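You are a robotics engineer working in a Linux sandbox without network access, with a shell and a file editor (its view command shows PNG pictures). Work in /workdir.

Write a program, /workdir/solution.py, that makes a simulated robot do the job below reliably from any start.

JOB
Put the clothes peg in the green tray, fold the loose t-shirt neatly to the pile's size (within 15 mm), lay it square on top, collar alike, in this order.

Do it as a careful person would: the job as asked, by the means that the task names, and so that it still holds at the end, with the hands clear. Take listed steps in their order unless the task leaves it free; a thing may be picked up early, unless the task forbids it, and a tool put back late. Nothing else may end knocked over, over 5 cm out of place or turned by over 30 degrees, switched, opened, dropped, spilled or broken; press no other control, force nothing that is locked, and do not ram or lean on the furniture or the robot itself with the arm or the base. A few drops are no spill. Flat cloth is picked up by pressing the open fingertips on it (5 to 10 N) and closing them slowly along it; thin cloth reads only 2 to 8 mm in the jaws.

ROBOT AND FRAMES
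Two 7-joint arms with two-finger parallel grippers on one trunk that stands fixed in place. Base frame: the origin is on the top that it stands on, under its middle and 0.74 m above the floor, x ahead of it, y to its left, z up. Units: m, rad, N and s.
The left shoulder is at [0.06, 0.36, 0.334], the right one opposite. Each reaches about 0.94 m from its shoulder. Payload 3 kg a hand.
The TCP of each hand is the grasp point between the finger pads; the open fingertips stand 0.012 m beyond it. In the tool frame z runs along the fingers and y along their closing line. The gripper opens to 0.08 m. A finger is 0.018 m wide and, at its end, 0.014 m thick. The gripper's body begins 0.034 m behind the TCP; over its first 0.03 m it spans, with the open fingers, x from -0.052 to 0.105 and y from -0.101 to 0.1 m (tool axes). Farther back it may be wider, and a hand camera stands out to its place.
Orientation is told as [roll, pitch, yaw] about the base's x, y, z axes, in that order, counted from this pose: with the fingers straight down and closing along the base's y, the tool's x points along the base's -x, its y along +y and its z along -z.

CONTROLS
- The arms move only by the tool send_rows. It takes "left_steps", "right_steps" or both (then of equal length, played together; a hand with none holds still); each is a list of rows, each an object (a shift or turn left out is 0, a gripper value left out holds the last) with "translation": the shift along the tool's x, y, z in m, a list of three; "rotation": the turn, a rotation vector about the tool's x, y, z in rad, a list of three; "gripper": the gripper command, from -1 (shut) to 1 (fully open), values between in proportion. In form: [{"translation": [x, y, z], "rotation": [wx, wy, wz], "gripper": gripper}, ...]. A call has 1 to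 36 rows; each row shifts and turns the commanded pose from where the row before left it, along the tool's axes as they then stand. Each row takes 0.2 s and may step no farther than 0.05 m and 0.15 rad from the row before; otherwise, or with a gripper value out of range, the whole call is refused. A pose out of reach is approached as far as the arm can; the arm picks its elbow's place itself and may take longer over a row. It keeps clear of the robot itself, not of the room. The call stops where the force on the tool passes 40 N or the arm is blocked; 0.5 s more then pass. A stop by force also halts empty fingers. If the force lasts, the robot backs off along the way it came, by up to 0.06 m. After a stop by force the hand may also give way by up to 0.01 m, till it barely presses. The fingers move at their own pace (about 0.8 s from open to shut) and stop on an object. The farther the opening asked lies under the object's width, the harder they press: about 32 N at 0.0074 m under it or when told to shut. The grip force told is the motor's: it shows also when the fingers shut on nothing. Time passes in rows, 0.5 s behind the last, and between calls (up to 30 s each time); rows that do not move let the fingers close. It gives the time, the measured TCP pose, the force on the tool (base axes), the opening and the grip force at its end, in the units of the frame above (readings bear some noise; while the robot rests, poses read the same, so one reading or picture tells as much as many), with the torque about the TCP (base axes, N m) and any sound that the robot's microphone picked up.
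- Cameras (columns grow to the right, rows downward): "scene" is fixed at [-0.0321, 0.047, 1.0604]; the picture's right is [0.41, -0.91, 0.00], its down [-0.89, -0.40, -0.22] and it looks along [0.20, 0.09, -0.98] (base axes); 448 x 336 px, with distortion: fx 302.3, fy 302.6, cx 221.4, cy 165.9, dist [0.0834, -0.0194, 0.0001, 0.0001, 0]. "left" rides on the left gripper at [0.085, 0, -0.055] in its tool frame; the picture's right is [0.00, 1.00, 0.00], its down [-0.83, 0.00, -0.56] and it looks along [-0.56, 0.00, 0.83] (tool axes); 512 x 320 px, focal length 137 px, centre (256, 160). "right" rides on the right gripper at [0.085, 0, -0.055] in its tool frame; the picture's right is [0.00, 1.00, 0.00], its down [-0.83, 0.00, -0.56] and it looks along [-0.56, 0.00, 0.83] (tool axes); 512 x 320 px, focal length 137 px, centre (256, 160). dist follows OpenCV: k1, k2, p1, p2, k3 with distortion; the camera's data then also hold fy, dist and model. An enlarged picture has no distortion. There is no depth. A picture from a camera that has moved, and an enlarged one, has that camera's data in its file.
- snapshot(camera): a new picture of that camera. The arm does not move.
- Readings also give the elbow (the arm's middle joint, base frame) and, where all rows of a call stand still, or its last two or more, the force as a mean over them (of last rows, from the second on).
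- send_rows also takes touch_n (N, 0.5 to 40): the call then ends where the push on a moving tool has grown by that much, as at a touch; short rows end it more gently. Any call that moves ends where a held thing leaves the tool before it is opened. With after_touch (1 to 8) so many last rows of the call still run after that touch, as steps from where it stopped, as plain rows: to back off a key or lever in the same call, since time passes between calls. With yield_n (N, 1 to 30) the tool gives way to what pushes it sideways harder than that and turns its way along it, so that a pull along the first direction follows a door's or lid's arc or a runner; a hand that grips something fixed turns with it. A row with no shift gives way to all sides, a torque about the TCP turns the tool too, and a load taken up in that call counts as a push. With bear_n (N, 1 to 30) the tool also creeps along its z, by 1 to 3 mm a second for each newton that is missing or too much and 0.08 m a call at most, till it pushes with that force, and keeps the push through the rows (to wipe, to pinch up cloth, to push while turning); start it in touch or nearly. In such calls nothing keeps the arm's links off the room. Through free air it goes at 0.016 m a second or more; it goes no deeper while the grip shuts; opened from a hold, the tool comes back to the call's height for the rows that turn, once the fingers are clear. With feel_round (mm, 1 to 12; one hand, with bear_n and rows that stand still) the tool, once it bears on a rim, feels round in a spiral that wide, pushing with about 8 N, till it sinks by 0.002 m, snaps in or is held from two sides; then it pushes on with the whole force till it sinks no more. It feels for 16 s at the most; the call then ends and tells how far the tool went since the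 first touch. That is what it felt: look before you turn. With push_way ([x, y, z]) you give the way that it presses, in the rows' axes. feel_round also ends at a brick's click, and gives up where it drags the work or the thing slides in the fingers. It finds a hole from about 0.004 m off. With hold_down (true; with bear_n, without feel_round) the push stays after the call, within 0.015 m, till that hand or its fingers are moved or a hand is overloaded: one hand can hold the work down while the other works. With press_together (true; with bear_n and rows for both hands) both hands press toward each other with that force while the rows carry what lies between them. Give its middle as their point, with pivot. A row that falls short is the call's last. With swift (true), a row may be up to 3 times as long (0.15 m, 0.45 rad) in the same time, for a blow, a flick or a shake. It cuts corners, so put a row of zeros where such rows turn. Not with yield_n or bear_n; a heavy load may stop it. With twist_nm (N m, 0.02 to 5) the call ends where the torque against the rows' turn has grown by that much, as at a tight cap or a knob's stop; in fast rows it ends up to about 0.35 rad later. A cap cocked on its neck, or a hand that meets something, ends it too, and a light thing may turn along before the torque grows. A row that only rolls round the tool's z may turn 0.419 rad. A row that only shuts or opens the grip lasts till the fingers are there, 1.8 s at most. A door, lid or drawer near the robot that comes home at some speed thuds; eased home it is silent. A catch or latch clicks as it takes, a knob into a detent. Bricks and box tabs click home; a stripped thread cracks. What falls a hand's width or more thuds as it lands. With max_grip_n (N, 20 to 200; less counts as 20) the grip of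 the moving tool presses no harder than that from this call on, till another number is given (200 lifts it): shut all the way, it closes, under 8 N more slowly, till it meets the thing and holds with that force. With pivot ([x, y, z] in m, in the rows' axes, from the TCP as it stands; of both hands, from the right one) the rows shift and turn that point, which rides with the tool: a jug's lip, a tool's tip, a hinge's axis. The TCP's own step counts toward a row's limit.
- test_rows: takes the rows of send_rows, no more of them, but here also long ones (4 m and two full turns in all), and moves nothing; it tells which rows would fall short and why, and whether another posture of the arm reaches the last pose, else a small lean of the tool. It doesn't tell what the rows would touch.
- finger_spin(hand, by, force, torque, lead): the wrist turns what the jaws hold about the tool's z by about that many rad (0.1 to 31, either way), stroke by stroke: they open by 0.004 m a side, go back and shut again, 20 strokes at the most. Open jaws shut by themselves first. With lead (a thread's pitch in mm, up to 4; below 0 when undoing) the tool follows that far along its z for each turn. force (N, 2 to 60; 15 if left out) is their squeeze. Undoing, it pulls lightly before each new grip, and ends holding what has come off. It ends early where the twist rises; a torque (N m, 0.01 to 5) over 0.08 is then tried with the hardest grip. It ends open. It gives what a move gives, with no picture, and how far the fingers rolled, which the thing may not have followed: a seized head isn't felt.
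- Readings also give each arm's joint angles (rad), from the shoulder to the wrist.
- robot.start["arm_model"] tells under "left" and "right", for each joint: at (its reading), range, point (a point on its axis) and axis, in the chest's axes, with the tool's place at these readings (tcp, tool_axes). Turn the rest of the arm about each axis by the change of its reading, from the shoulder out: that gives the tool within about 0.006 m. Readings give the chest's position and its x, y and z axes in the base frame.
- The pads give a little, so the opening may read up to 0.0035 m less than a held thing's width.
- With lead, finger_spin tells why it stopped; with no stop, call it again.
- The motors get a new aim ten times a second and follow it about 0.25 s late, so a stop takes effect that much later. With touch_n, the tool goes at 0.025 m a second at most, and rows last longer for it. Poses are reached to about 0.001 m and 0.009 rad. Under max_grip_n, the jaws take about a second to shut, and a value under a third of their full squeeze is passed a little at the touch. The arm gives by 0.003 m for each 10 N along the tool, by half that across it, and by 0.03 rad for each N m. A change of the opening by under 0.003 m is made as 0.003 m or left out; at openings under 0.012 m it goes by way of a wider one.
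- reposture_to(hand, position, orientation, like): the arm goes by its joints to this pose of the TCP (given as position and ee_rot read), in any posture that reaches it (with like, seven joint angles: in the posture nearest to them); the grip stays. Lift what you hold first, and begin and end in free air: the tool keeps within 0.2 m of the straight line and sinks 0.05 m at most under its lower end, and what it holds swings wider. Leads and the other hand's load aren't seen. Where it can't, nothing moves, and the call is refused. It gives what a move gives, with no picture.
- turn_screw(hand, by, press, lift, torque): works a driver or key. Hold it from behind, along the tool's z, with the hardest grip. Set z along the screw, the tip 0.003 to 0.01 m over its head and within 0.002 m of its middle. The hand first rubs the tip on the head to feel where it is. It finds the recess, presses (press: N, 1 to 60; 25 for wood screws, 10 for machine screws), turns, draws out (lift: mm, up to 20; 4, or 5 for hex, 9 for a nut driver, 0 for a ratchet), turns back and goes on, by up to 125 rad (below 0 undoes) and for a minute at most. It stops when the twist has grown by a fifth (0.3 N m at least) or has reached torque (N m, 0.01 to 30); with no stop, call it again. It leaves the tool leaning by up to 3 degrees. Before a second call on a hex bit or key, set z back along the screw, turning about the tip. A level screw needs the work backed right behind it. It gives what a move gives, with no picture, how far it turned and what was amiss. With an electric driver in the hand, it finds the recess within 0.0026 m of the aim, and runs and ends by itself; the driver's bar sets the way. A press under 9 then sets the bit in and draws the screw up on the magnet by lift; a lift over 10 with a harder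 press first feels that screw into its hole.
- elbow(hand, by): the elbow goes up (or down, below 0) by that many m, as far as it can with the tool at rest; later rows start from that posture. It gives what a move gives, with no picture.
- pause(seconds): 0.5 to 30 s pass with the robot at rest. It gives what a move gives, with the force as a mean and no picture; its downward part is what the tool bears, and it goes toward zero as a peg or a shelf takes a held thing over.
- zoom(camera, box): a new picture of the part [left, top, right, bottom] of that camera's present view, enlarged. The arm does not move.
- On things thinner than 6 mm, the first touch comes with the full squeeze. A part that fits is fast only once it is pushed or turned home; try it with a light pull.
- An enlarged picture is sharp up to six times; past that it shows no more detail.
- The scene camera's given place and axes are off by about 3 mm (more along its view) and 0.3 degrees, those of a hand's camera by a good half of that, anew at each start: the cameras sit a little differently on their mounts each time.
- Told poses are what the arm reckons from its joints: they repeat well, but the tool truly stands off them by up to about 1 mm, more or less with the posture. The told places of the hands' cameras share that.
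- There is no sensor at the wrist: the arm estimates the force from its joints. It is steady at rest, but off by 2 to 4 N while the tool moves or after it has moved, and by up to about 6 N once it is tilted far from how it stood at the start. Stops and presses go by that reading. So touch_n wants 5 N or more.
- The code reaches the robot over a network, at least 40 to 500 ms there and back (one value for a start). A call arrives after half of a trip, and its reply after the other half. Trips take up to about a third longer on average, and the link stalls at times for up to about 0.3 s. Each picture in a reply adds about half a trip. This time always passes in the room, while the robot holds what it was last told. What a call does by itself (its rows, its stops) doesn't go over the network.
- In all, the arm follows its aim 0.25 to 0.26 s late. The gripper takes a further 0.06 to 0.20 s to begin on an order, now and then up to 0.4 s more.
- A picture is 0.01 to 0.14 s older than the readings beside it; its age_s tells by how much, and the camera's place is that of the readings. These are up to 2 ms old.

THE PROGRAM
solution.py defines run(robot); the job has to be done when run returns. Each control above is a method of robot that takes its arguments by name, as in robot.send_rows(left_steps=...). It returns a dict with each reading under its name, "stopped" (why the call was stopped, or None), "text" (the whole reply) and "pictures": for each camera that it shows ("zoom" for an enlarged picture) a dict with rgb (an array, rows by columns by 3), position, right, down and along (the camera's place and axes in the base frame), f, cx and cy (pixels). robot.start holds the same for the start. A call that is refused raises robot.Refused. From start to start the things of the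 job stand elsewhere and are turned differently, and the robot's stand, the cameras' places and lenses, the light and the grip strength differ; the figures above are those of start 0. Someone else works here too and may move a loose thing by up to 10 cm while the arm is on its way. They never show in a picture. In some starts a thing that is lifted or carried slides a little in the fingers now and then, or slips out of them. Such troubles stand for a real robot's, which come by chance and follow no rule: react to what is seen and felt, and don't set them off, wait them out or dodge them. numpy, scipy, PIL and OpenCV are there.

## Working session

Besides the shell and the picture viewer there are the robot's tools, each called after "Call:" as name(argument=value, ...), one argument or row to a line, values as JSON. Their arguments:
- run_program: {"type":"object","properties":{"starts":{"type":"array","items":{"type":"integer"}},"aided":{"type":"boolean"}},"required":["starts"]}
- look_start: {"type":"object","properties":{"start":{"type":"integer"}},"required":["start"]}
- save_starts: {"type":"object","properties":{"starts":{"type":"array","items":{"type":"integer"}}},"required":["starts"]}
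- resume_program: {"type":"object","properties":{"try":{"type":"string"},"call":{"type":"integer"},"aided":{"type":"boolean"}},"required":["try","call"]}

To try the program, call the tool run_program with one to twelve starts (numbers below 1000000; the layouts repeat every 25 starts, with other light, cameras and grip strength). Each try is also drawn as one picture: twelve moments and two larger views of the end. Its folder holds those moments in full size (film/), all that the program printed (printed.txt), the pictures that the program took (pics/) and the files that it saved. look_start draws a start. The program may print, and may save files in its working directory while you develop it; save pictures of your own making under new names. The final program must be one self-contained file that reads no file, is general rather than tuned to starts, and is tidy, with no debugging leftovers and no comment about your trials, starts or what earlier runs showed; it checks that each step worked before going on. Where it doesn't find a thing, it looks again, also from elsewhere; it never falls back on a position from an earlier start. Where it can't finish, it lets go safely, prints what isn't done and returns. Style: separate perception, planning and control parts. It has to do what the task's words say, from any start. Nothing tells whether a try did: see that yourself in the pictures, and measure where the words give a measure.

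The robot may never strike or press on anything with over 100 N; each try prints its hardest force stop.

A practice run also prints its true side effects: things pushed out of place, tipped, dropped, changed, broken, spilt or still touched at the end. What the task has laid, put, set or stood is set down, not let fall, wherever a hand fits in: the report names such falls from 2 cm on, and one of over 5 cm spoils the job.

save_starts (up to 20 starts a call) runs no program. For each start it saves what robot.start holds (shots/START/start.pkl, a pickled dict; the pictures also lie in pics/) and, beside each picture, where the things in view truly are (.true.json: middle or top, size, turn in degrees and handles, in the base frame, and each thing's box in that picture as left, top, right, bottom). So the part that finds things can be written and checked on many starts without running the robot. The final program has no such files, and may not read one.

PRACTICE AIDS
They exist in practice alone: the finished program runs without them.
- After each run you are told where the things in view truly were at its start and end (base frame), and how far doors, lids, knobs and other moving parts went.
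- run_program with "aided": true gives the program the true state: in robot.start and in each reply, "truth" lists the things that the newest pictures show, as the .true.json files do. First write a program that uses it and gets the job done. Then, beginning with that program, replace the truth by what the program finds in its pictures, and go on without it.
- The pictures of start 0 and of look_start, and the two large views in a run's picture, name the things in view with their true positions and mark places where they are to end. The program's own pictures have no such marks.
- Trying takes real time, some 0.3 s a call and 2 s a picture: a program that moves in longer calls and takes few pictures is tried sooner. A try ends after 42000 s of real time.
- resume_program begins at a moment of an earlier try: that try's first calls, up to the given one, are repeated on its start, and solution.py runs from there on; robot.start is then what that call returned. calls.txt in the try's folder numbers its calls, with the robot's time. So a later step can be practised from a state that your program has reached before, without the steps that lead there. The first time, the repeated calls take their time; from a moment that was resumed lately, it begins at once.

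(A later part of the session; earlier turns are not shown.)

```bash
cd /workdir; cat src/50_plan.py
```

```text
# ================================================================ planning: the room and where things can go

SHIRT_EDGE = np.array([(0, 0.159), (0.08, 0.159), (0.16, 0.159), (0.25, 0.2), (0.33, 0.24), (0.385, 0.15), (0.41, 0.09),
                       (0.43, 0.04), (0, 0.055), (0.12, 0.06), (0.22, 0.1), (0.32, 0.06), (0.32, 0.15)])
SPREAD_EDGE = np.array([(0, 0.16), (0.08, 0.16), (0.16, 0.17), (0.25, 0.21), (0.33, 0.24), (0.36, 0.15), (0.38, 0.05),
                        (0, 0.055), (0.12, 0.06), (0.22, 0.1)])
HEM_INSET, SIDE_INSET = 0.010, 0.017
SPREAD_SPAN, SPREAD_DEPTH, HANG_DRAG = 0.45, 0.33, 0.32


def both_sides(points):
    return np.r_[points, points * [1, -1]]


def area_points(box, spacing=0.04):
    grid = np.meshgrid(*[np.linspace(-s / 2, s / 2, math.ceil(s / spacing) + 1) for s in box.size])
    return box.world(np.stack(grid, -1).reshape(-1, 2))


def moved(box, centre):
    return Box(centre, box.angle, box.size, box.height)


class Room:
    """The table and what stands on it. The wall runs behind the long edge that is farther from the pile."""

    def __init__(self, table, pile, tray, others):
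        if table.size[1] > table.size[0]:
            table = Box(table.centre, table.angle + math.pi / 2, table.size[::-1])
        if table.local(pile.centre)[1] > 0:
            table = Box(table.centre, table.angle + math.pi, table.size)
        self.table, self.pile, self.pile_home, self.tray, self.others = table, pile, pile, tray, others

    def things(self):
        return [self.pile, self.tray, *self.others]

    def level(self, point):
        return max([thing.height for thing in self.things() if thing.gap(point) < 0.02], default=0.0)

    def wall_gap(self, points):
        """Distance from the wall, which is set back a little over the table's length."""
        local = self.table.local(points)
        inside = self.table.size[0] / 2 - 0.03 - np.abs(local[..., 0])
        before = self.table.size[1] / 2 - 0.015 - local[..., 1]
        jamb = np.hypot(np.maximum(inside, 0), np.maximum(before, 0)) + np.minimum(np.maximum(inside, before), 0)
        return np.minimum(before + 0.095, jamb)

    def fixed_gap(self, points):
        """Distance from everything on the table but the pile."""
        gaps = [dist(points, base) - BASE_RADIUS for base in SHOULDER.values()] + [dist(points, POST_FOOT) - POST_RADIUS]
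        return np.min(gaps + [thing.gap(points) for thing in [self.tray, *self.others]], 0)

    def ease(self, hand, points):
        """A rule of thumb for how far (m) points lie inside the area in which a hand can pinch."""
        reach = dist(points, SHOULDER[hand])
        return np.min([reach - 0.2, 0.8 - reach, dist(points, SHOULDER[OTHER[hand]]) - 0.2, dist(points, POST_FOOT) - 0.125,
                       self.wall_gap(points) - 0.11, points[..., 0] - 0.04, *[t.gap(points) - 0.08 for t in self.others]], 0)

    def pair_ease(self, left, right):
        """The same for both hands at once, whose arms must not cross."""
        gaps, sides = [], []
        for point, start, end in ((left, SHOULDER["right"], right), (right, SHOULDER["left"], left)):
            arm = end - start
            share = np.clip(((point - start) * arm).sum(-1) / (arm * arm).sum(-1), 0, 1)
            gaps.append(dist(point, start + share[..., None] * arm))
            sides.append((left_of(arm) * (point - start)).sum(-1))
        apart = np.where((sides[0] < 0) & (sides[1] > 0), -1, 1) * np.minimum(*gaps)
        return np.min([self.ease("left", left), self.ease("right", right), (apart - 0.03) / 2], 0)

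    def stacking_side(self):
        """On which side of the shirt's axis the left hand has to be to lay it on the pile."""
        return 1 if direction(self.pile_home.angle - math.pi / 2)[1] > 0 else -1


class Placements:
    """All ways to put a frame on the table before the robot, thinned out by one demand after another."""

    def __init__(self, room, step, turn):
        grid = np.meshgrid(np.arange(0.04, 0.72, step), np.arange(-0.5, 0.5, step), np.radians(np.arange(0, 360, turn)))
        self.room, self.origin, self.angle = room, np.stack(grid[:2], -1).reshape(-1, 2), grid[2].ravel()
        self.least, self.total = np.full(len(self.angle), 1.0), np.zeros(len(self.angle))
        self.demand(-room.table.gap(self.origin))

    def at(self, along, across):
        way = direction(self.angle)
        return self.origin + along * way + across * left_of(way)

    def demand(self, margin):
        self.least, self.total = np.minimum(self.least, margin), self.total + np.minimum(margin, 0.06)
        self.keep(self.least >= min(-0.025, self.least.max() - 0.02))

    def keep(self, chosen):
        self.origin, self.angle, self.least, self.total = (a[chosen] for a in (self.origin, self.angle, self.least, self.total))

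    def pair(self, along, across):
        """Ease with the left hand at that place and the right hand at its mirror image."""
        return self.room.pair_ease(self.at(along, across), self.at(along, -across))

    def clear(self, points, with_pile):
        """Demands that points lie free of other things."""
        self.keep(np.argsort(-self.score())[:6000])
        cover = np.stack([self.at(*point) for point in points], 1)
        self.demand(self.room.fixed_gap(cover).min(1) + 0.005)
        if with_pile:
            self.demand(self.room.pile.gap(np.stack([self.at(*point) for point in points], 1)).min(1))

    def score(self):
        return self.least + 0.007 * self.total

    def best(self, count=1):
        """The best frames that differ from each other, each with its least margin."""
        score, chosen = self.score(), []
        while len(chosen) < count and score.max() > -1:
            i = score.argmax()
            chosen.append((Box(self.origin[i], self.angle[i], (0, 0)), self.least[i]))
            score[dist(self.origin, self.origin[i]) + 0.2 * np.abs(wrap(self.angle - self.angle[i])) < 0.035] = -1
        return chosen


def flat_places(room, side, with_pile=True):
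    """Where the shirt can be laid by its hem, the left hand on the given side, and then be folded and taken away."""
    places, corner = Placements(room, 0.0125, 5), BODY_WIDTH / 2 - 0.01
    places.demand(places.pair(0.017, side * corner))
    places.demand(places.pair(0.4, side * corner) + 0.03)
    places.demand(places.pair(0.22, room.stacking_side() * 0.08))
    for sign in (1, -1):
        for point in ((0.017, sign * corner), (0.3, sign * 0.205), (0.385, sign * 0.074)):
            places.demand(-room.table.gap(places.at(*point)))
        ends = [(places.at(0.017, sign * a), places.at(0.3, sign * b)) for a, b in ((corner, 0.205), (0.04, -0.015))]
        places.demand(np.max([np.min([room.pair_ease(*two[::order]) for two in ends], 0) for order in (1, -1)], 0))
    places.demand(np.max([np.minimum(places.pair(0.385, s * 0.074), places.pair(0.04, s * 0.074)) for s in (1, -1)], 0))
    places.clear(both_sides(SHIRT_EDGE), with_pile)
    return places


def swap_places(room, side):
    """Where the shirt can be laid by its hem so that the hands can change corners."""
    places, corner = Placements(room, 0.02, 10), BODY_WIDTH / 2 - 0.01
    for sign in (1, -1):
        places.demand(places.pair(0.017, sign * corner))
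        places.demand(-room.table.gap(places.at(0, sign * corner)) - 0.01)
        places.demand(0.03 - room.table.gap(places.at(0.35, sign * corner)))
    places.demand(places.pair(0.4, side * corner) + 0.03)
    places.clear(both_sides(SHIRT_EDGE * [1, 0.85]), True)
    return places


def spread_places(room, with_pile=True):
    """Where the shirt can be laid by two far corners so that its trailing end can be taken up next."""
    places = Placements(room, 0.02, 10)
    side = lambda: np.sign(direction(places.angle)[:, :1] + 1e-6)
    places.demand(places.pair(SPREAD_DEPTH, side() * SPREAD_SPAN / 2) + 0.01)
    places.demand(places.pair(0.02, side() * 0.15))
    places.demand(places.pair(-0.05, side() * SPREAD_SPAN / 2) + 0.045)
    for sign in (1, -1):
        places.demand(-room.table.gap(places.at(0, sign * 0.16)) - 0.01)
        places.demand(-room.table.gap(places.at(SPREAD_DEPTH, sign * SPREAD_SPAN / 2)) - 0.005)
    places.clear(both_sides(SPREAD_EDGE), with_pile)
    return places


def hang_places(room, holder, near):
    """Where one hand can let the shirt's lowest point touch down and draw it out, for the other hand to take."""
    places = Placements(room, 0.02, 10)
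    places.demand(room.ease(holder, places.origin) - 0.01)
    for tail in ((0.0, 0.0), (0.1, 0.04), (0.1, -0.04)):
        hands = {holder: places.at(HANG_DRAG, 0), OTHER[holder]: places.at(*tail)}
        places.demand(room.pair_ease(**hands))
        places.demand(-room.table.gap(places.at(*tail)) - 0.04)
    towards = unit(SHOULDER[holder] - SHOULDER[OTHER[holder]])
    places.demand(0.1 * direction(places.angle) @ towards - 0.01)
    places.clear(both_sides(np.array([(-0.05, 0.04), (0.03, 0.09), (0.11, 0.1), (0.2, 0.1)])), True)
    places.least = np.minimum(places.least, 0.05) - 0.05 * dist(places.at(0.19, 0), near)
    return places


# ================================================================ planning: sliding the pile

MOST_SLANT, FINGER_REACH = 0.45, 0.009


def pushed_side(pile, shift):
    """For shifts of the pile: the heading of the side that is pushed and the middle of the fingers, from its centre."""
    quarter = np.round(wrap(heading(shift) - pile.angle) / (math.pi / 2))
    angle, depth = pile.angle + quarter * math.pi / 2, pile.size[quarter.astype(int) % 2] / 2
    slant = wrap(heading(shift) - angle)
    way = direction(angle)
    return angle, slant, -(depth + FINGER_REACH)[..., None] * way - (0.7 * depth * np.tan(slant))[..., None] * left_of(way)


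def push_margin(room, starts, ends, cloth):
    """Room to spare (m) for straight pushes of the pile; cloth gives the distance of points from the loose shirt."""
    starts, ends = np.broadcast_arrays(starts, ends)
    angle, slant, contact = pushed_side(room.pile, ends - starts)
    way, body = direction(angle), area_points(moved(room.pile, (0, 0)), 0.06)
    fingers = np.stack([contact - 0.012 * way + across * left_of(way) for across in (-0.05, 0.05)], -2)
    gap = lambda points: np.minimum(room.fixed_gap(points), cloth(points) + 0.01).min(-1)
    at_rest = np.minimum(gap(starts[..., None, :] + body), 0.01)
    margins = [0.1 * (MOST_SLANT - np.abs(slant)), -room.table.gap(ends) - 0.105,
               np.max([np.min([np.minimum(room.ease(hand, at + contact), dist(at + contact, SHOULDER[hand]) - 0.29)
                               for at in (starts, ends)], 0) for hand in HANDS], 0)]
    for share in np.linspace(0, 1, 6):
        centres = (starts + share * (ends - starts))[..., None, :]
        margins += [gap(centres + body) - at_rest + 0.002, gap(centres + fingers) - 0.012]
    return np.where(dist(starts, ends) < 0.004, 1.0, np.min(margins, 0))


def pile_spots(room):
    grid = np.meshgrid(np.linspace(-0.3, 0.3, 31), np.linspace(-0.12, 0.12, 13))
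    return room.pile_home.centre + np.stack(grid, -1).reshape(-1, 2) @ turn_2d(room.table.angle).T


def push_ways(room, start, goal, cloth):
    """The stops of the shortest way, of one or two pushes, by which the pile gets from start to goal; or None."""
    if push_margin(room, start, goal, cloth) > 0:
        return [goal]
    offsets = np.stack(np.meshgrid(*[np.arange(-0.2, 0.201, 0.02)] * 2), -1).reshape(-1, 2)
    vias = (start + goal) / 2 + offsets @ turn_2d(room.pile.angle).T
    margin = np.minimum(push_margin(room, start, vias, cloth), push_margin(room, vias, goal, cloth))
    cost = dist(vias, start) + dist(vias, goal) - 4 * np.minimum(margin, 0.02) + 10 * (margin <= 0)
    return [vias[cost.argmin()], goal] if margin.max() > 0 else None


def parking_spot(room, cloth):
    """Where the pile leaves enough room to spread and fold the shirt, as near its home as can be."""
    spots, scores = pile_spots(room), []
    for places, edge in ((flat_places(room, room.stacking_side(), False), SHIRT_EDGE), (spread_places(room, False), SPREAD_EDGE)):
        places.keep(np.argsort(-places.least)[:250])
        cover = np.stack([places.at(*point) for point in both_sides(edge)], 1)
        scores.append([np.minimum(places.least, moved(room.pile, s).gap(cover).min(1) - 0.012).max() for s in spots])
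    away = dist(spots, room.pile.centre)
    worth = np.minimum(scores, 0.03).T @ [1, 0.5] - 0.02 * away - 0.004 * (away > 0.015)
    for spot in spots[np.argsort(-worth)[:60]]:
        if push_ways(room, room.pile.centre, spot, cloth) and push_ways(room, spot, room.pile_home.centre, no_cloth):
            return spot
    return room.pile.centre


def no_cloth(points):
    return np.ones(points.shape[:-1])


def stacking_spots(room, cloth):
    """Places for the pile at which both hands may reach over it and from which it can go home, the best first."""
    spots, home = pile_spots(room), room.pile_home.centre
    way = direction(room.pile.angle)
    aside = -room.stacking_side() * 0.08 * left_of(way)
    ease = np.min([room.pair_ease(spots + a * way + aside, spots + a * way - aside) for a in (0.1, -0.1)], 0)
    away = dist(spots, home)
    worth = np.minimum(ease, 0.0) - 0.25 * away + (away < 0.025) + (away < 0.005)
    for spot in spots[np.argsort(-worth)[:80]]:
        if push_ways(room, room.pile.centre, spot, cloth) and (dist(spot, home) < 0.03 or push_ways(room, spot, home, no_cloth)):
            yield spot


# ================================================================ planning: moves

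HOVER, PINCH_HEIGHT = 0.115, 0.015


class Move:
    """Waypoints of one hand or both from taking hold to letting go, how far each may be bent, and how to let go."""

    def __init__(self, paths, slack, step=0.035, bite=0.026, release=0.02, wipe=(0.0, 0.0), twist=0.7, either_way=True):
        self.paths, self.slack = {hand: np.array(path) for hand, path in paths.items()}, list(slack)
        self.step, self.bite, self.release, self.wipe = step, bite, release, np.array(wipe)
        self.twist, self.either_way = twist, either_way

    def in_full(self):
        """The paths from free air, where two hands keep well apart, over the wipe after letting go, back to free air."""
        paths = {}
        for hand, path in self.paths.items():
            wiped = path[-1] + np.r_[self.wipe, 0, 0, 0, 0]
            ends = np.array([path[0], wiped]) + [0, 0, HOVER, 0, 0, 0]
            if len(self.paths) == 2:
                apart = (path - self.paths[OTHER[hand]])[[0, -1], :2]
                ends[:, :2] += unit(apart) * np.maximum(0.24 - dist(apart, 0), 0)[:, None] / 2
            paths[hand] = np.vstack([ends[0], path, wiped, ends[1]])
        return paths, [LOW, *self.slack, self.slack[-1], LOW]


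def bar(left, right, z):
    """The line between the two hands: its middle, height, heading from right to left, and half its length."""
    return np.r_[(left + right) / 2, z, math.pi / 2 + wrap(heading(left - right) - math.pi / 2), dist(left, right) / 2]


def bar_in(frame, along, across, z):
    """The bar with the left hand at that place in a frame and the right hand at its mirror image."""
    return bar(frame.world([along, across]), frame.world([along, -across]), z)


def paths_of(bars):
    """Waypoints of both hands for a series of bars; the fingers close across the bar."""
    return {hand: [pose(b[:2] + sign * b[4] * direction(b[3]), b[2], b[3]) for b in bars]
            for hand, sign in zip(HANDS, (1, -1))}


def lift_to(start, goal, lean=(0.0, 0.0)):
    """Bars that rise from start to the height of goal and turn over to it."""
    first = start + np.r_[lean, 0.5 * (goal[2] - start[2]), 0, 0]
    top = np.r_[0.75 * first[:2] + 0.25 * goal[:2], goal[2], start[3], (start[4] + goal[4]) / 2]
    legs = math.ceil(abs(goal[3] - start[3]) / 0.5 + 1e-6)
    return [first, *np.linspace(top, goal, legs + 1)]


def pinch_pose(corner, inset=0.018, z=PINCH_HEIGHT, turn=0.0):
    return pose(corner.point + inset * corner.inward, z, heading(corner.inward) + turn)


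def hang_move(hand, grip, frame):
    """Lifts the shirt by one point till it hangs free, then draws it out on the table with its lowest point last."""
    yaw = grip[5] + wrap(frame.angle - grip[5], math.pi)
    stops = [(0.0, 0.58), (0.0, 0.52), (HANG_DRAG, 0.22)]
    path = [grip, raised(grip, 0.3)] + [pose(frame.world([along, 0]), z, yaw) for along, z in stops]
    return Move({hand: path}, [PINCHING, ALOFT, ALOFT, ALOFT, ALOFT], step=0.045)


def spread_move(grips, span, frame):
    """Draws two held points apart in the air and lays what hangs between them on the table."""
    across = np.sign(math.cos(frame.angle) + 1e-6) * min(span, SPREAD_SPAN) / 2
    stops = [(-0.06, 0.44), (-0.06, 0.33), (SPREAD_DEPTH - 0.05, 0.07), (SPREAD_DEPTH, 0.025)]
    lay = [bar_in(frame, along, across, z) for along, z in stops]
    start = bar(grips["left"][:2], grips["right"][:2], np.mean([grip[2] for grip in grips.values()]))
    lift = lift_to(start, lay[0])
    paths = {hand: np.array(path) for hand, path in paths_of([start, *lift, *lay[1:]]).items()}
    for hand, path in paths.items():
        twist = wrap(grips[hand][5] - start[3], math.pi)
        path[:, 5] += grips[hand][5] - start[3] - twist
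        path[1, 5] += twist / 2
        path[0] = grips[hand]
    return Move(paths, [PINCHING] + [ALOFT] * (len(lift) + 1) + [LOW, SETTING_DOWN], step=0.04, release=0.035,
                wipe=0.03 * direction(frame.angle))


def hem_move(left, right, inward, frame, side):
    """Lifts the shirt by the corners of its hem and lays it down collar first, with the hem at the frame's origin."""
    grips = [a + SIDE_INSET * unit(b - a) + HEM_INSET * inward for a, b in ((left, right), (right, left))]
    across = side * (BODY_WIDTH / 2 - SIDE_INSET)
    stops = [(0.445, 0.47), (0.435, 0.43), (0.085, 0.1), (0.0, 0.022)]
    lay = [bar_in(frame, 0.015 + along, across, z) for along, z in stops]
    start = bar(*grips, PINCH_HEIGHT)
    lift = lift_to(start, lay[0], 0.1 * inward)
    return Move(paths_of([start, *lift, *lay[1:]]), [PINCHING] + [ALOFT] * (len(lift) + 1) + [LOW, SETTING_DOWN],
                step=0.04, release=0.018, wipe=-0.035 * direction(frame.angle))


def fold_arc(grip, goal, yaw, z_end, steepness):
    rise = steepness * dist(grip, goal) / 2
    heights = [PINCH_HEIGHT, 0.02 + 0.6 * rise, 0.022 + rise, max(0.022 + 0.55 * rise, z_end + 0.01), z_end]
    return [pose(grip + share * (goal - grip), z, yaw) for share, z in zip((0, 0.15, 0.5, 0.85, 1), heights)]


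def fold_moves(arcs, wipe):
    """A fold along two arcs, for either sharing of them between the hands."""
    return [Move(dict(zip(HANDS, arcs[::order])), [PINCHING, LOW, LOW, LOW, SETTING_DOWN], step=0.03, wipe=wipe)
            for order in (1, -1)]


def side_fold_moves(shape, side, lines):
    """Folds one side with its sleeve, so that the fold lies that far across at the hem and at the sleeve."""
    sleeve = side * shape.edge(side, 0.29, 0.32).mean()
    along = 0.315 if sleeve > BODY_WIDTH / 2 + 0.02 else 0.33
    outer = side * min(side * shape.edge(side, along - 0.01, along + 0.01).mean() - 0.016, 0.205)
    hem = shape.edge(side, 0.015, 0.04).mean() - side * HEM_INSET
    grips = [(shape.end(-1, hem - side * 0.02, hem).mean() + SIDE_INSET, hem), (along, outer)]
    arcs = [fold_arc(shape.at(a, c), shape.at(a, 2 * line + side * bend - c), shape.frame.angle, z_end, 0.85)
            for (a, c), line, bend, z_end in zip(grips, lines, (0.010, 0.036), (0.028, 0.034))]
    return fold_moves(arcs, -side * 0.02 * left_of(direction(shape.frame.angle)))


def cross_fold_moves(shape, length):
    """Folds the hem's end of a strip over onto the collar's end, which keeps the given length."""
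    neck = shape.neck()[0]
    along, line = 0.012, neck - length - 0.014
    upper, lower = shape.middle(neck - 0.15, neck - 0.06).mean(), shape.middle(0.015, 0.05).mean()
    half = max(shape.width(0.015, 0.05).mean() / 2 - 0.014, 0.074)
    arcs = [fold_arc(shape.at(along, lower + across), shape.at(2 * line - along, upper + across),
                     shape.frame.angle + math.pi / 2, 0.043, 0.9) for across in (half, -half)]
    return fold_moves(arcs, 0.03 * direction(shape.frame.angle))


def bars_over(pile, across):
    """Bars by which a folded shirt that hangs from its fold is laid on the pile, collar first."""
    stops = ((0.13, 0.3), (0.13, 0.218), (0.01, 0.125), (0.021 - pile.size[0] / 2, 0.033))
    return [bar_in(pile, along, -across, pile.height + z) for along, z in stops]


def stack_move(shape, pile, side, gain):
    """Lifts the folded shirt by its fold and lays it on the pile face up; the upper part grows by gain."""
    across = side * max(shape.width(0.02, 0.05).mean() / 2 - 0.012, 0.076)
    start, lay = bar_in(shape.frame, gain, across, 0.017), bars_over(pile, across + side * 0.002)
    lift = lift_to(start, lay[0], 0.08 * direction(shape.frame.angle))
    return Move(paths_of([start, *lift, *lay[1:]]), [PINCHING] + [LEANING] * (len(lift) + 3), step=0.035, bite=0.034,
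                release=0.03, wipe=-0.015 * direction(pile.angle), twist=0.4)


def push_moves(pile, goal, turn, loaded):
    """Slides the pile with the open fingers of either hand. Under a load, the hand leans back to clear it."""
    angle, _, contact = pushed_side(pile, goal - pile.centre)
    way, yaw = direction(angle), float(angle) + math.pi
    stops = [(pile.centre + contact - 0.014 * way, yaw), (goal + turn_2d(turn) @ contact, yaw + turn)]
    stops.append((stops[1][0] - 0.015 * way, yaw + turn))
    leans = (0.4,) if loaded else (0.0, 0.4)
    return [Move({hand: [pose(xy, 0.018, y, lean) for xy, y in stops]}, [(0.0, 0.1, 0.0)] * 3,
                 twist=0.0, either_way=not lean)
            for lean in leans for hand in sorted(HANDS, key=lambda hand: dist(SHOULDER[hand], goal))]


def peg_moves(planner, peg, tray):
    """Takes the peg across its middle and sets it down along the tray, leaning no more than the room demands."""
    options = []
    for hand, roll, pitch, turn, skew in itertools.product(HANDS, (0, 0.2, -0.2), np.linspace(-0.6, 0.6, 7),
                                                           np.add.outer((0, math.pi), (0, 0.3, -0.3, 0.55, -0.55)).ravel(),
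                                                           (0, 0.4, -0.4)):
        z = 0.0145 + tip_rise(pitch) + 0.03 * abs(roll)
        sweep = wrap(heading(tray.centre - SHOULDER[hand]) - heading(peg.centre - SHOULDER[hand]))
        yaw = peg.angle + turn
        end = yaw + sweep + wrap(tray.angle + skew - yaw - sweep, math.pi)
        path = [pose(peg.centre, z, yaw, pitch, roll), pose(peg.centre, 0.13, yaw, pitch, roll),
                pose(tray.centre, 0.2, end, pitch, roll), pose(tray.centre, z + 0.006, end, pitch, roll)]
        options.append((hand, path, 0.03 * abs(roll) + 0.012 * (abs(pitch) + abs(wrap(turn, math.pi)) + abs(skew))))
    worth = np.concatenate([np.minimum(planner.standing_spare(hand, [o[1][::3] for o in options if o[0] == hand]).min(-1), 0.02)
                            for hand in HANDS]) - [o[2] for o in options]
    return (Move({options[i][0]: options[i][1]}, [RIGID, LOW, LOW, (0.1, 0.15, 0.1)], step=0.045, release=0.028,
                 twist=0.0, either_way=False) for i in np.argsort(-worth))
```

```bash
cd /workdir; cat src/60_control.py src/70_job.py
```

```text
# ================================================================ control

CLEAR_HEIGHT = 0.2


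class Hands:
    """Moves the two arms; every move is rehearsed first and checked afterwards."""

    def __init__(self, robot, planner):
        self.robot, self.planner, self.reading = robot, planner, robot.start
        self.told_shut = dict.fromkeys(HANDS, False)

    def call(self, control, **arguments):
        reply = getattr(self.robot, control)(**arguments)
        if "left_position" in reply:
            self.reading = reply
        return reply

    def send(self, rows, **options):
        for hand in rows:
            if "gripper" in rows[hand][-1]:
                self.told_shut[hand] = rows[hand][-1]["gripper"] == -1
        return self.call("send_rows", **{hand + "_steps": rows[hand] for hand in rows}, **options)

    def joints(self, hands=HANDS):
        return {hand: np.array(self.reading[hand + "_joint angles"]) for hand in hands}

    def pose(self, hand):
        now = np.r_[self.reading[hand + "_position"], self.reading[hand + "_ee_rot"]]
        now[5] = self.planner.arms[hand].yaw_of(self.joints()[hand], now[5])
        return now

    def opening(self, hand):
        return self.reading[hand + "_gripper_width"]

    def force(self, hand):
        return np.array(self.reading[hand + "_force"])

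    def holds(self, hand):
        return self.told_shut[hand] and self.opening(hand) > 0.0007

    def play(self, paths, step=0.045, opening=None, **options):
        """Sends rows through the waypoints. Returns whether the hands got to the last one."""
        paths = {hand: np.vstack([self.pose(hand), path]) for hand, path in paths.items()}
        counts, rows = steps_needed(paths.values(), step, 0.105), {}
        grip = {} if opening is None else {"gripper": 2 * opening / FULL_OPENING - 1}
        tracks = {hand: cut(path, counts) for hand, path in paths.items()}
        for hand, track in tracks.items():
            axes = tool_axes(track[:, 3:])
            shifts = np.einsum("nji,nj->ni", axes[:-1], np.diff(track[:, :3], axis=0))
            turns = Rotation.from_matrix(axes[:-1].swapaxes(1, 2) @ axes[1:]).as_rotvec()
            rows[hand] = [{"translation": s.tolist(), "rotation": t.tolist(), **grip} for s, t in zip(shifts, turns)]
        for first in range(0, counts.sum(), 36):
            last = min(first + 36, counts.sum())
            reply = self.send({hand: rows[hand][first:last] for hand in rows}, **options)
            if reply["stopped"] or any(dist(self.pose(hand)[:3], tracks[hand][last, :3]) > 0.012 for hand in rows):
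                return False
        return True

    def move(self, paths, slack, least=-0.02, **options):
        """Like play, after bending the hands' angles so that the arms stay clear."""
        paths = {hand: [self.pose(hand), *path] for hand, path in paths.items()}
        route, spare = self.planner.route(self.joints(), paths, [RIGID, *slack])
        if spare < least:
            raise NoRoom("there is no room for the arms to make a move")
        return self.play({hand: path[1:] for hand, path in route.items()}, **options)

    def set_opening(self, hands, opening):
        self.send(dict.fromkeys(hands, [{"gripper": 2 * opening / FULL_OPENING - 1}]))

    def reposture(self, hand, posture):
        goal = self.planner.arms[hand].pose_at(posture)
        try:
            self.call("reposture_to", hand=hand, position=goal[:3].tolist(), orientation=wrap(goal[3:]).tolist(),
                      like=posture.tolist())
        except self.robot.Refused:
            return False
        return np.abs(self.joints()[hand] - posture).max() < 0.5 and dist(self.pose(hand)[:3], goal[:3]) < 0.02

    def swing(self, hand, posture):
        """Takes one arm to a posture by its joints or, where the robot finds that too narrow, by rows along that way."""
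        if self.reposture(hand, posture):
            return True
        path = self.planner.swing_path(hand, self.joints()[hand], posture)
        track = cut(np.array([[self.pose(hand), *path]]), [2] * len(path))
        spare = self.planner.rehearse(self.joints(), {hand: track})[0]
        return (spare - np.minimum(spare[0] - 0.004, 0)).min() > -0.008 and self.play({hand: path})

    def go_to(self, goals):
        """Brings the arms into the given postures through free air; draws them back first where no way is free."""
        barred, leasts = [], [0.0, -0.004, -0.012, -0.02]
        while leasts and len(barred) < 12:
            swings = self.planner.transit(self.joints(), goals, barred, leasts[0])
            if swings is None:
                del leasts[0]
                for hand in goals:
                    self.draw_back(hand, max(self.pose(hand)[2], 0.28), 0.09)
                continue
            for hand, posture in swings:
                before = np.concatenate(list(self.joints().values()))
                if not self.swing(hand, posture):
                    barred.append((hand, before, posture))
                    break
            else:
                return
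        raise NoRoom("the arms found no free way")

    def draw_back(self, hand, height, wanted):
        path = self.planner.way_out(self.joints(), hand, self.pose(hand), height, wanted)
        path = path[dist(path, self.pose(hand)) > 0.005]
        if len(path):
            self.play({hand: path})

    def rise(self, hands=HANDS):
        for hand in hands:
            if self.pose(hand)[2] < CLEAR_HEIGHT - 0.03:
                self.draw_back(hand, CLEAR_HEIGHT, COMFORT)

    def picture(self, hand, spot, radius):
        """A sharp picture of a round part of the table from where the hand is."""
        wide = self.call("snapshot", camera=hand)["pictures"][hand]
        box = window(wide, spot, radius)
        return self.call("zoom", camera=hand, box=box)["pictures"]["zoom"] if box else wide

    def look(self, spot, radius, holder=None):
        """Brings a free hand over a spot, the other one out of the way unless it is the holder, and takes a picture."""
        free = [hand for hand in HANDS if hand != holder]
        staying = self.joints([holder] if holder else [])
        hand, posture = self.planner.viewpoint(spot, min(0.03 + 1.45 * radius, 0.48), free, staying)
        self.rise(free)
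        self.go_to({**{other: self.planner.park(other, spot) for other in free}, hand: posture})
        return self.picture(hand, spot, radius)

    def hover(self, route, idle):
        """Brings the hands to the first waypoints of a route and the idle arms to their postures."""
        self.rise(list(route) + [hand for hand in idle if not self.holds(hand)])
        free = {hand: posture for hand, posture in idle.items() if not self.holds(hand)}
        self.go_to({**free, **{hand: self.planner.arms[hand].posture(path[0]) for hand, path in route.items()}})
        for hand, path in route.items():
            path[:, 5] += 2 * math.pi * round((self.pose(hand)[5] - path[0, 5]) / (2 * math.pi))

    def descend(self, goals, opening, **options):
        return (self.play({hand: [raised(goal, goal[2] + 0.04)] for hand, goal in goals.items()}, opening=opening)
                and self.play({hand: [goal] for hand, goal in goals.items()}, step=0.015, **options))

    def shut(self, hands):
        """Closes the fingers slowly. Returns the hands that hold nothing."""
        openings = np.linspace(self.opening(hands[0]), 0, 5)[1:]
        rows = [{"translation": [0, 0, 1e-4], "gripper": 2 * opening / FULL_OPENING - 1} for opening in openings]
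        self.send(dict.fromkeys(hands, rows + [{"gripper": -1}]))
        return [hand for hand in hands if not self.holds(hand)]

    def pinch(self, route, bite):
        """Presses the open fingertips on the cloth at the route's second waypoints and closes them along it."""
        goals = {hand: raised(path[1], path[1, 2] + tip_rise(path[1, 4])) for hand, path in route.items()}
        if not self.descend(goals, bite):
            raise Trouble("the fingers did not get down to the shirt")
        empty = self.shut(list(goals))
        if empty:
            self.play({hand: [raised(goals[hand], goals[hand][2] + 0.012)] for hand in empty})
            self.set_opening(empty, bite + 0.014)
            self.play({hand: [raised(goals[hand], goals[hand][2] - 0.002)] for hand in empty}, step=0.008)
            if self.shut(empty):
                raise Trouble("the fingers got no hold of the shirt")

    def carry(self, paths, step):
        if not self.play(paths, step=step) or not all(self.holds(hand) for hand in paths):
            raise Trouble("what was carried did not get to its place")

    def shake(self, hand):
        """Jerks what hangs from a hand up and down, so that it unfurls, and lets it come to rest."""
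        down = tool_axes(self.pose(hand)[3:]).T @ [0, 0, -0.07]
        rows = 2 * [{"translation": down.tolist()}, {"translation": (-down).tolist()}] + 4 * [{"translation": [0, 0, 0]}]
        self.send({hand: rows}, swift=True)

    def let_go(self, move, route):
        """Opens a little, slides the fingers off what they held and lifts them to the route's last waypoints."""
        self.set_opening(list(route), move.release)
        if move.wipe.any():
            self.play({hand: [path[-2]] for hand, path in route.items()}, step=0.015)
        self.play({hand: [raised(self.pose(hand), self.pose(hand)[2] + 0.04), path[-1]] for hand, path in route.items()})

    def take(self, moves, **choice):
        """Takes hold of the cloth for one of the moves. Returns that move and its route."""
        move, route, idle = self.planner.choose(moves, **choice)
        self.hover(route, idle)
        self.pinch(route, move.bite)
        return move, route

    def refit(self, move, route=None):
        """The route of a move whose hold has been taken, fitted to how the arms really stand."""
        paths, slack = move.in_full()
        if route:
            paths = {hand: np.c_[path[:, :3], route[hand][:, 3:]] for hand, path in paths.items()}
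        paths = {hand: np.vstack([self.pose(hand), path[2:]]) for hand, path in paths.items()}
        slack = np.array([RIGID, *slack[2:]]) * (0.3 if route else 1.0)
        route, spare = self.planner.route(self.joints(), paths, slack)
        if spare < -0.015:
            raise NoRoom("there is no room for the arms to make a move")
        return {hand: path[1:] for hand, path in route.items()}

    def lay(self, move, route=None):
        """Goes on with a move whose hold has been taken, and lets go."""
        route = self.refit(move, route)
        self.carry({hand: path[:-2] for hand, path in route.items()}, move.step)
        self.let_go(move, route)

    def handle(self, moves):
        """Makes one of the moves with the cloth from taking hold to letting go. Returns that move."""
        move, route = self.take(moves)
        self.lay(move, route)
        return move

    def push(self, moves):
        _, route, idle = self.planner.choose(moves)
        self.hover(route, idle)
        if self.descend({hand: path[1] for hand, path in route.items()}, 0.075, touch_n=12):
            self.play({hand: path[2:-2] for hand, path in route.items()}, step=0.02)
        self.rise()

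    def set_down(self, spot):
        """Lowers whatever the hands still hold, near a spot if it hangs high, then opens and lifts them."""
        holders = [hand for hand in HANDS if self.holds(hand)]
        for hand in HANDS:
            if hand not in holders:
                self.set_opening([hand], 0.035)
                self.rise([hand])
        high = [hand for hand in holders if self.pose(hand)[2] > 0.06]
        try:
            if len(high) == 1 and self.pose(high[0])[2] > 0.16:
                self.go_to({OTHER[high[0]]: self.planner.park(OTHER[high[0]], spot)})
                now = self.pose(high[0])
                self.move({high[0]: [pose(spot, now[2], now[5]), pose(spot, 0.1, now[5])]}, [ALOFT, ALOFT])
            if high:
                self.move({hand: [pose(self.pose(hand)[:2], self.planner.room.level(self.pose(hand)[:2]) + 0.035,
                                       self.pose(hand)[5])] for hand in high}, [LEANING])
        except NoRoom:
            pass
        if holders:
            self.set_opening(holders, 0.035)
        self.rise()


# ================================================================ the job

class Job:
    def __init__(self, robot):
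        chest = np.array(robot.start["chest position"])
        self.planner = ArmPlanner({hand: Arm(hand, robot.start["arm_model"][hand], chest) for hand in HANDS}, None)
        self.robot, self.hands = robot, Hands(robot, self.planner)
        self.undone = ["put the peg in the tray", "fold the t-shirt", "lay it on the pile"]
        self.shirt_spot = self.work_spot = None

    @property
    def room(self):
        return self.planner.room

    def do(self):
        self.survey()
        self.put_peg_in_tray()
        del self.undone[0]
        self.make_room()
        package = self.fold_shirt()
        del self.undone[0]
        self.stack(package)
        del self.undone[0]

    def attempt(self, step, *arguments):
        """Runs a step. If it goes wrong, sets down what is held and returns None."""
        try:
            return step(*arguments)
        except Trouble:
            self.hands.set_down(self.work_spot)
            return None

    # ---------------------------------------------------------------- finding things

    def look_round(self):
        """Pictures to all sides, taken by rolling the wrists where they are."""
        pictures = []
        for hand, roll in itertools.product(HANDS, (1.3, -0.8, -2.85)):
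            if self.hands.reposture(hand, np.r_[self.hands.joints()[hand][:6], roll]):
                pictures.append(self.hands.call("snapshot", camera=hand)["pictures"][hand])
        return pictures

    def search_spots(self):
        """Places from which the table in reach can be searched."""
        spots = area_points(Box(self.room.table.centre, self.room.table.angle, self.room.table.size - 0.4), 0.3)
        spots = spots[np.max([self.room.ease(hand, spots) for hand in HANDS], 0) > -0.05]
        return list(spots[np.argsort(dist(spots, (0.35, 0.0)))])

    def survey(self):
        pictures = list(self.robot.start["pictures"].values()) + self.look_round()
        further = None
        while True:
            survey = Survey(pictures)
            table = survey.table()
            tray_spot, spots = survey.tray_spot(table), survey.cloth_spots(table)
            rough = Box(np.mean(spots or [WORK_AREA.centre], 0), 0.0, (0.2, 0.2), PILE_HEIGHT)
            self.planner.room = Room(table, rough, rough, [])
            if tray_spot is not None and len(spots) == 2 and self.identify(table, tray_spot, spots, pictures):
                return
            further = self.search_spots() if further is None else further
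            if not further:
                raise Trouble("the tray, the pile and the loose t-shirt were not all found")
            pictures.append(self.hands.look(further.pop(0), 0.4))

    def identify(self, table, tray_spot, spots, pictures):
        """Looks closely at the tray and at the two patches of cloth, of which the squarer one is the pile."""
        pictures += [self.hands.look(spot, 0.26) for spot in (*spots, tray_spot)]
        tray = find_tray(pictures[-1], tray_spot)
        boxes = [find_pile(picture, spot) for picture, spot in zip(pictures[-3:], spots)]
        which = int(boxes[1][1] > boxes[0][1])
        pile, fill = boxes[which]
        if tray is None or fill < 0.83:
            return False
        self.shirt_spot = spots[1 - which]
        known = [(tray.centre, 0.09), (pile.centre, 0.17), (self.shirt_spot, 0.17)]
        self.planner.room = Room(table, pile, tray, Survey(pictures).other_things(table, known))
        self.work_spot = spread_places(self.room, False).best()[0][0].world([0.16, 0])
        return True

    def see_shirt(self, radius=0.31, z=0.004):
        """The loose shirt, whole if that can be."""
        cloth, spots = None, [self.shirt_spot, *self.search_spots()]
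        for tries in range(len(spots)):
            spot = cloth.centre if cloth else spots[tries]
            cloth = find_cloth(self.hands.look(spot, radius + 0.04 * tries), spot, self.room, z)
            if cloth and (cloth.whole or tries >= 2):
                self.shirt_spot = cloth.centre
                return cloth
        raise Trouble("the loose t-shirt was not found")

    def see_pile(self, spot, height=PILE_HEIGHT):
        """Finds the pile again, whose size and whose collar's end are known."""
        old = self.room.pile
        for radius in (0.22, 0.3, 0.36):
            box, fill = find_pile(self.hands.look(spot, radius), spot, height)
            if fill > 0.75:
                self.room.pile = Box(box.centre, old.angle + wrap(box.angle - old.angle, math.pi / 2), old.size, old.height)
                return box
        raise Trouble("the pile was not found again")

    # ---------------------------------------------------------------- the peg

    def peg_in(self, picture, spot, size):
        free = lambda points: (np.minimum(self.room.fixed_gap(points), self.room.pile.gap(points)) > 0.005) & (
            self.room.table.gap(points) < -0.01)
        return find_peg(picture, around(spot, size), free)

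    def peg_is_in_tray(self):
        picture = self.hands.look(self.room.tray.centre, 0.17)
        tray = self.room.tray = find_tray(picture, self.room.tray.centre) or self.room.tray
        peg = find_peg(picture, around(tray.centre, 0.25), lambda points: tray.gap(points) < -0.01, 0.004)
        return peg is not None and tray.gap(peg.corners()).max() < 0.004

    def put_peg_in_tray(self):
        for spot in 2 * [self.shirt_spot, self.work_spot, *self.search_spots()]:
            peg = self.peg_in(self.hands.look(spot, 0.36), spot, 0.75)
            if peg and self.attempt(self.carry_peg, peg) and self.peg_is_in_tray():
                return
        if not self.peg_is_in_tray():
            raise Trouble("the peg was not found or could not be moved")

    def carry_peg(self, peg):
        hands = self.hands
        for _ in range(4):
            move, route, idle = self.planner.choose(peg_moves(self.planner, peg, self.room.tray), enough=0.004)
            (hand, path), aimed = next(iter(route.items())), peg
            hands.hover(route, idle)
            picture = hands.picture(hand, aimed.centre, 0.15)
            peg = self.peg_in(picture, aimed.centre, 0.14) or self.peg_in(picture, aimed.centre, 0.32)
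            if peg is None:
                return False
            if dist(peg.centre, aimed.centre) < 0.012 and abs(wrap(peg.angle - aimed.angle, math.pi)) < 0.2:
                break
        path[:3, :2] += peg.centre - aimed.centre
        if not hands.descend({hand: path[1]}, 0.034, touch_n=12) or hands.shut([hand]) or hands.opening(hand) > 0.025:
            hands.set_opening([hand], 0.04)
            raise Trouble("the fingers got no hold of the peg")
        hands.carry({hand: path[2:4]}, move.step)
        old = self.room.tray
        self.room.tray = find_tray(hands.picture(hand, old.centre, 0.2), old.centre) or old
        path[3:, :2] += self.room.tray.centre - old.centre
        path[3:, 5] += np.clip(wrap(self.room.tray.angle - old.angle, math.pi), -0.5, 0.5)
        hands.carry({hand: [raised(path[4], path[4, 2] + 0.04)]}, move.step)
        hands.play({hand: [path[4]]}, step=0.01, touch_n=6)
        hands.let_go(move, route)
        return True

    # ---------------------------------------------------------------- the pile

    def slide_pile(self, goal, cloth, load=0.0):
        """Pushes the pile to a place, looking after each push. Returns whether it is there."""
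        for _ in range(6):
            pile = self.room.pile
            stops = dist(pile.centre, goal) > 0.015 and push_ways(self.room, pile.centre, goal, cloth)
            if not stops:
                break
            most = 1.5 * dist(pile.centre, stops[0])
            turn = np.clip(wrap(self.room.pile_home.angle - pile.angle), -most, most)
            self.room.pile = Box(pile.centre, pile.angle, pile.size)
            try:
                self.hands.push(push_moves(pile, stops[0], turn, load > 0))
            finally:
                self.room.pile = pile
            self.see_pile(stops[0], PILE_HEIGHT + load)
        return dist(self.room.pile.centre, goal) < 0.03

    def make_room(self):
        cloth = self.see_shirt(0.26)
        outside = lambda points: -cloth.depth(points)
        self.slide_pile(parking_spot(self.room, outside), outside)

    # ---------------------------------------------------------------- spreading the shirt

    def hang_and_spread(self, cloth, tries):
        """Lets the shirt hang from a corner, takes its lowest point with the other hand and lays it out between them."""
        spread, _ = spread_places(self.room).best()[0]
        order = sorted(HANDS, key=lambda hand: -dist(SHOULDER[hand], self.room.pile_home.centre))
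        frames = {hand: hang_places(self.room, hand, spread.centre).best()[0][0] for hand in order}
        corners = sorted(cloth.corners(2.7), key=lambda corner: 0.02 * corner.angle - dist(corner.point, cloth.centre))
        corners = corners[tries // 2 % len(corners):] + corners
        turns = (0.0, math.pi / 2)[::1 if tries % 2 == 0 else -1]
        moves = (hang_move(hand, pinch_pose(corner, turn=turn), frames[hand]) for corner in corners for hand in order
                 for turn in turns if self.room.ease(hand, corner.point) > -0.06)
        move, route = self.hands.take(moves, enough=0.0)
        (holder, path), = self.hands.refit(move, route).items()
        self.hands.carry({holder: path[:2]}, move.step)
        self.hands.shake(holder)
        self.hands.carry({holder: path[2:-2]}, move.step)
        frame, taker = frames[holder], OTHER[holder]
        spot = frame.world([0.06, 0])
        tail = find_cloth(self.hands.look(spot, 0.19, holder), spot, self.room)
        if tail is None:
            raise Trouble("the t-shirt did not hang from the hand")
        held = self.hands.pose(holder)
        tip = tail_corner(tail, direction(frame.angle))
        moves = [Move({taker: [pinch_pose(tip, 0.014, turn=turn)]}, [PINCHING]) for turn in (0.0, math.pi / 2)]
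        self.hands.take(moves, staying=self.hands.joints([holder]))
        span = dist(tip.point, held[:2]) + held[2] - 0.03
        move = spread_move({hand: self.hands.pose(hand) for hand in HANDS}, span, spread)
        self.hands.lay(move)
        self.shirt_spot = spread.world([0.2, 0])
        return [path[-1, :2] for path in move.paths.values()]

    def spread_by(self, corners):
        """Takes two corners of the lying shirt and lays it out between them."""
        places = spread_places(self.room).best(3)
        span = dist(corners[0].point, corners[1].point) + 0.02
        pairs = sorted(itertools.permutations(corners), key=lambda two: -self.room.pair_ease(two[0].point, two[1].point))
        self.hands.handle(spread_move({hand: pinch_pose(corner, 0.014, turn=turn) for hand, corner in zip(HANDS, pairs[0])},
                                      span, frame) for turn in (0.0, math.pi / 2) for frame, _ in places)
        self.shirt_spot = places[0][0].world([0.2, 0])
        return True

    def lay_by_hem(self, hem, face_up):
        """Lays the shirt face down by its hem where it can be folded, or else where the hands can change corners."""
        inward, options = unit(left_of(hem[1] - hem[0])), []
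        for (left, right), side in ((hem, 1), (hem[::-1], -1)):
            side = -side if face_up else side
            ease = self.room.pair_ease(left + 0.015 * unit(right - left), right + 0.015 * unit(left - right))
            options += [(min(ease + 0.03, margin), left, right, frame, side) for frame, margin in flat_places(self.room, side).best(3)]
        options = sorted([option for option in options if option[0] > -0.012], key=lambda option: -round(option[0], 2))
        final = bool(options)
        if not final:
            left, right = max((hem, hem[::-1]), key=lambda two: self.room.pair_ease(*two))
            options = sorted([(margin, left, right, frame, side) for side in (1, -1)
                              for frame, margin in swap_places(self.room, side).best(2)], key=lambda option: -option[0])
        move = self.hands.handle(hem_move(left, right, inward, frame, side) for _, left, right, frame, side in options)
        self.shirt_spot = np.mean([path[[-4, -1], :2] for path in move.paths.values()], (0, 1))
        return "laid" if final else "turned"

    def lay_flat(self):
        """Works the shirt till it lies flat and face down. Returns its shape."""
        state, hangs, by_hem, held = None, 0, 0, None
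        for _ in range(16):
            cloth = self.see_shirt()
            hem = cloth.hem()
            if hem and state == "laid" and not cloth.shows_print:
                shape = spread_shape(cloth, hem)
                if lies_flat(shape, 0.012):
                    return shape
            if hem and by_hem < 4:
                by_hem, held = by_hem + 1, None
                state = self.attempt(self.lay_by_hem, hem, cloth.shows_print)
            elif held:
                state, held = self.attempt(self.spread_by, sleeve_tips(cloth, held)), None
            else:
                state, hangs, by_hem, held = None, hangs + 1, 0, self.attempt(self.hang_and_spread, cloth, hangs)
        raise Trouble("the t-shirt could not be laid flat")

    # ---------------------------------------------------------------- folding and stacking

    def fold_sides(self, shape, width):
        """Folds both sides of the flat shirt in. Returns the strip."""
        half = width / 2
        self.hands.handle(side_fold_moves(shape, 1, (half, half)))
        self.shirt_spot = shape.at(SHIRT_LENGTH / 2, -0.04)
        shape = Shape(self.see_shirt(0.28), shape.frame.centre, shape.frame.angle)
        edges = np.array([shape.edge(1, *part).mean() for part in ((0.03, 0.12), (0.27, 0.36))])
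        if np.abs(edges - half).max() > 0.025:
            raise Trouble("the first side was not folded in straight")
        self.hands.handle(side_fold_moves(shape, -1, 0.7 * (edges - half) - half))
        self.shirt_spot = shape.at(SHIRT_LENGTH / 2, 0)
        return Shape(self.see_shirt(0.26, 0.008), shape.frame.centre, shape.frame.angle).centred(0.03, 0.36)

    def fold_across(self, strip, length):
        """Folds the strip in two. Returns the package, measured from its fold, and the length of its collar's part."""
        neck = strip.at(*strip.neck())
        self.hands.handle(cross_fold_moves(strip, length))
        self.shirt_spot = strip.at(0.32, 0)
        package = Shape(self.see_shirt(0.2, 0.014), strip.at(0.21, 0), strip.frame.angle).centred(0.04, 0.17)
        return package, package.frame.local(neck)[0]

    def stack(self, package, length):
        outside, side = lambda points: -package.cloth.depth(points), self.room.stacking_side()
        self.see_pile(self.room.pile.centre)
        parked, best = self.room.pile, (-1.0, None)
        for spot in itertools.islice(stacking_spots(self.room, outside), 25):
            self.room.pile = moved(parked, spot)
            paths, slack = stack_move(package, self.room.pile, side, 0.012).in_full()
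            spare = self.planner.route({}, {hand: path[-6:] for hand, path in paths.items()}, slack[-6:], 0.4)[1]
            best = max(best, (spare, tuple(spot)))
            if spare > (0.003 if dist(spot, self.room.pile_home.centre) < 0.025 else 0.008):
                break
        self.room.pile = parked
        self.slide_pile(np.array(best[1]), outside)
        self.hands.handle([stack_move(package, self.room.pile, side, np.clip(0.229 - length, 0.007, 0.03))])
        self.see_pile(self.room.pile.centre, PILE_HEIGHT + 0.03)
        if dist(self.room.pile.centre, self.room.pile_home.centre) > 0.03:
            self.slide_pile(self.room.pile_home.centre, no_cloth, 0.03)

    def finish(self):
        if self.room:
            self.hands.set_down(self.work_spot)


def run(robot):
    job = Job(robot)
    try:
        job.do()
    except (Trouble, robot.Refused) as trouble:
        print(f"Not done: {', '.join(job.undone)} ({trouble}).")
    job.finish()
```

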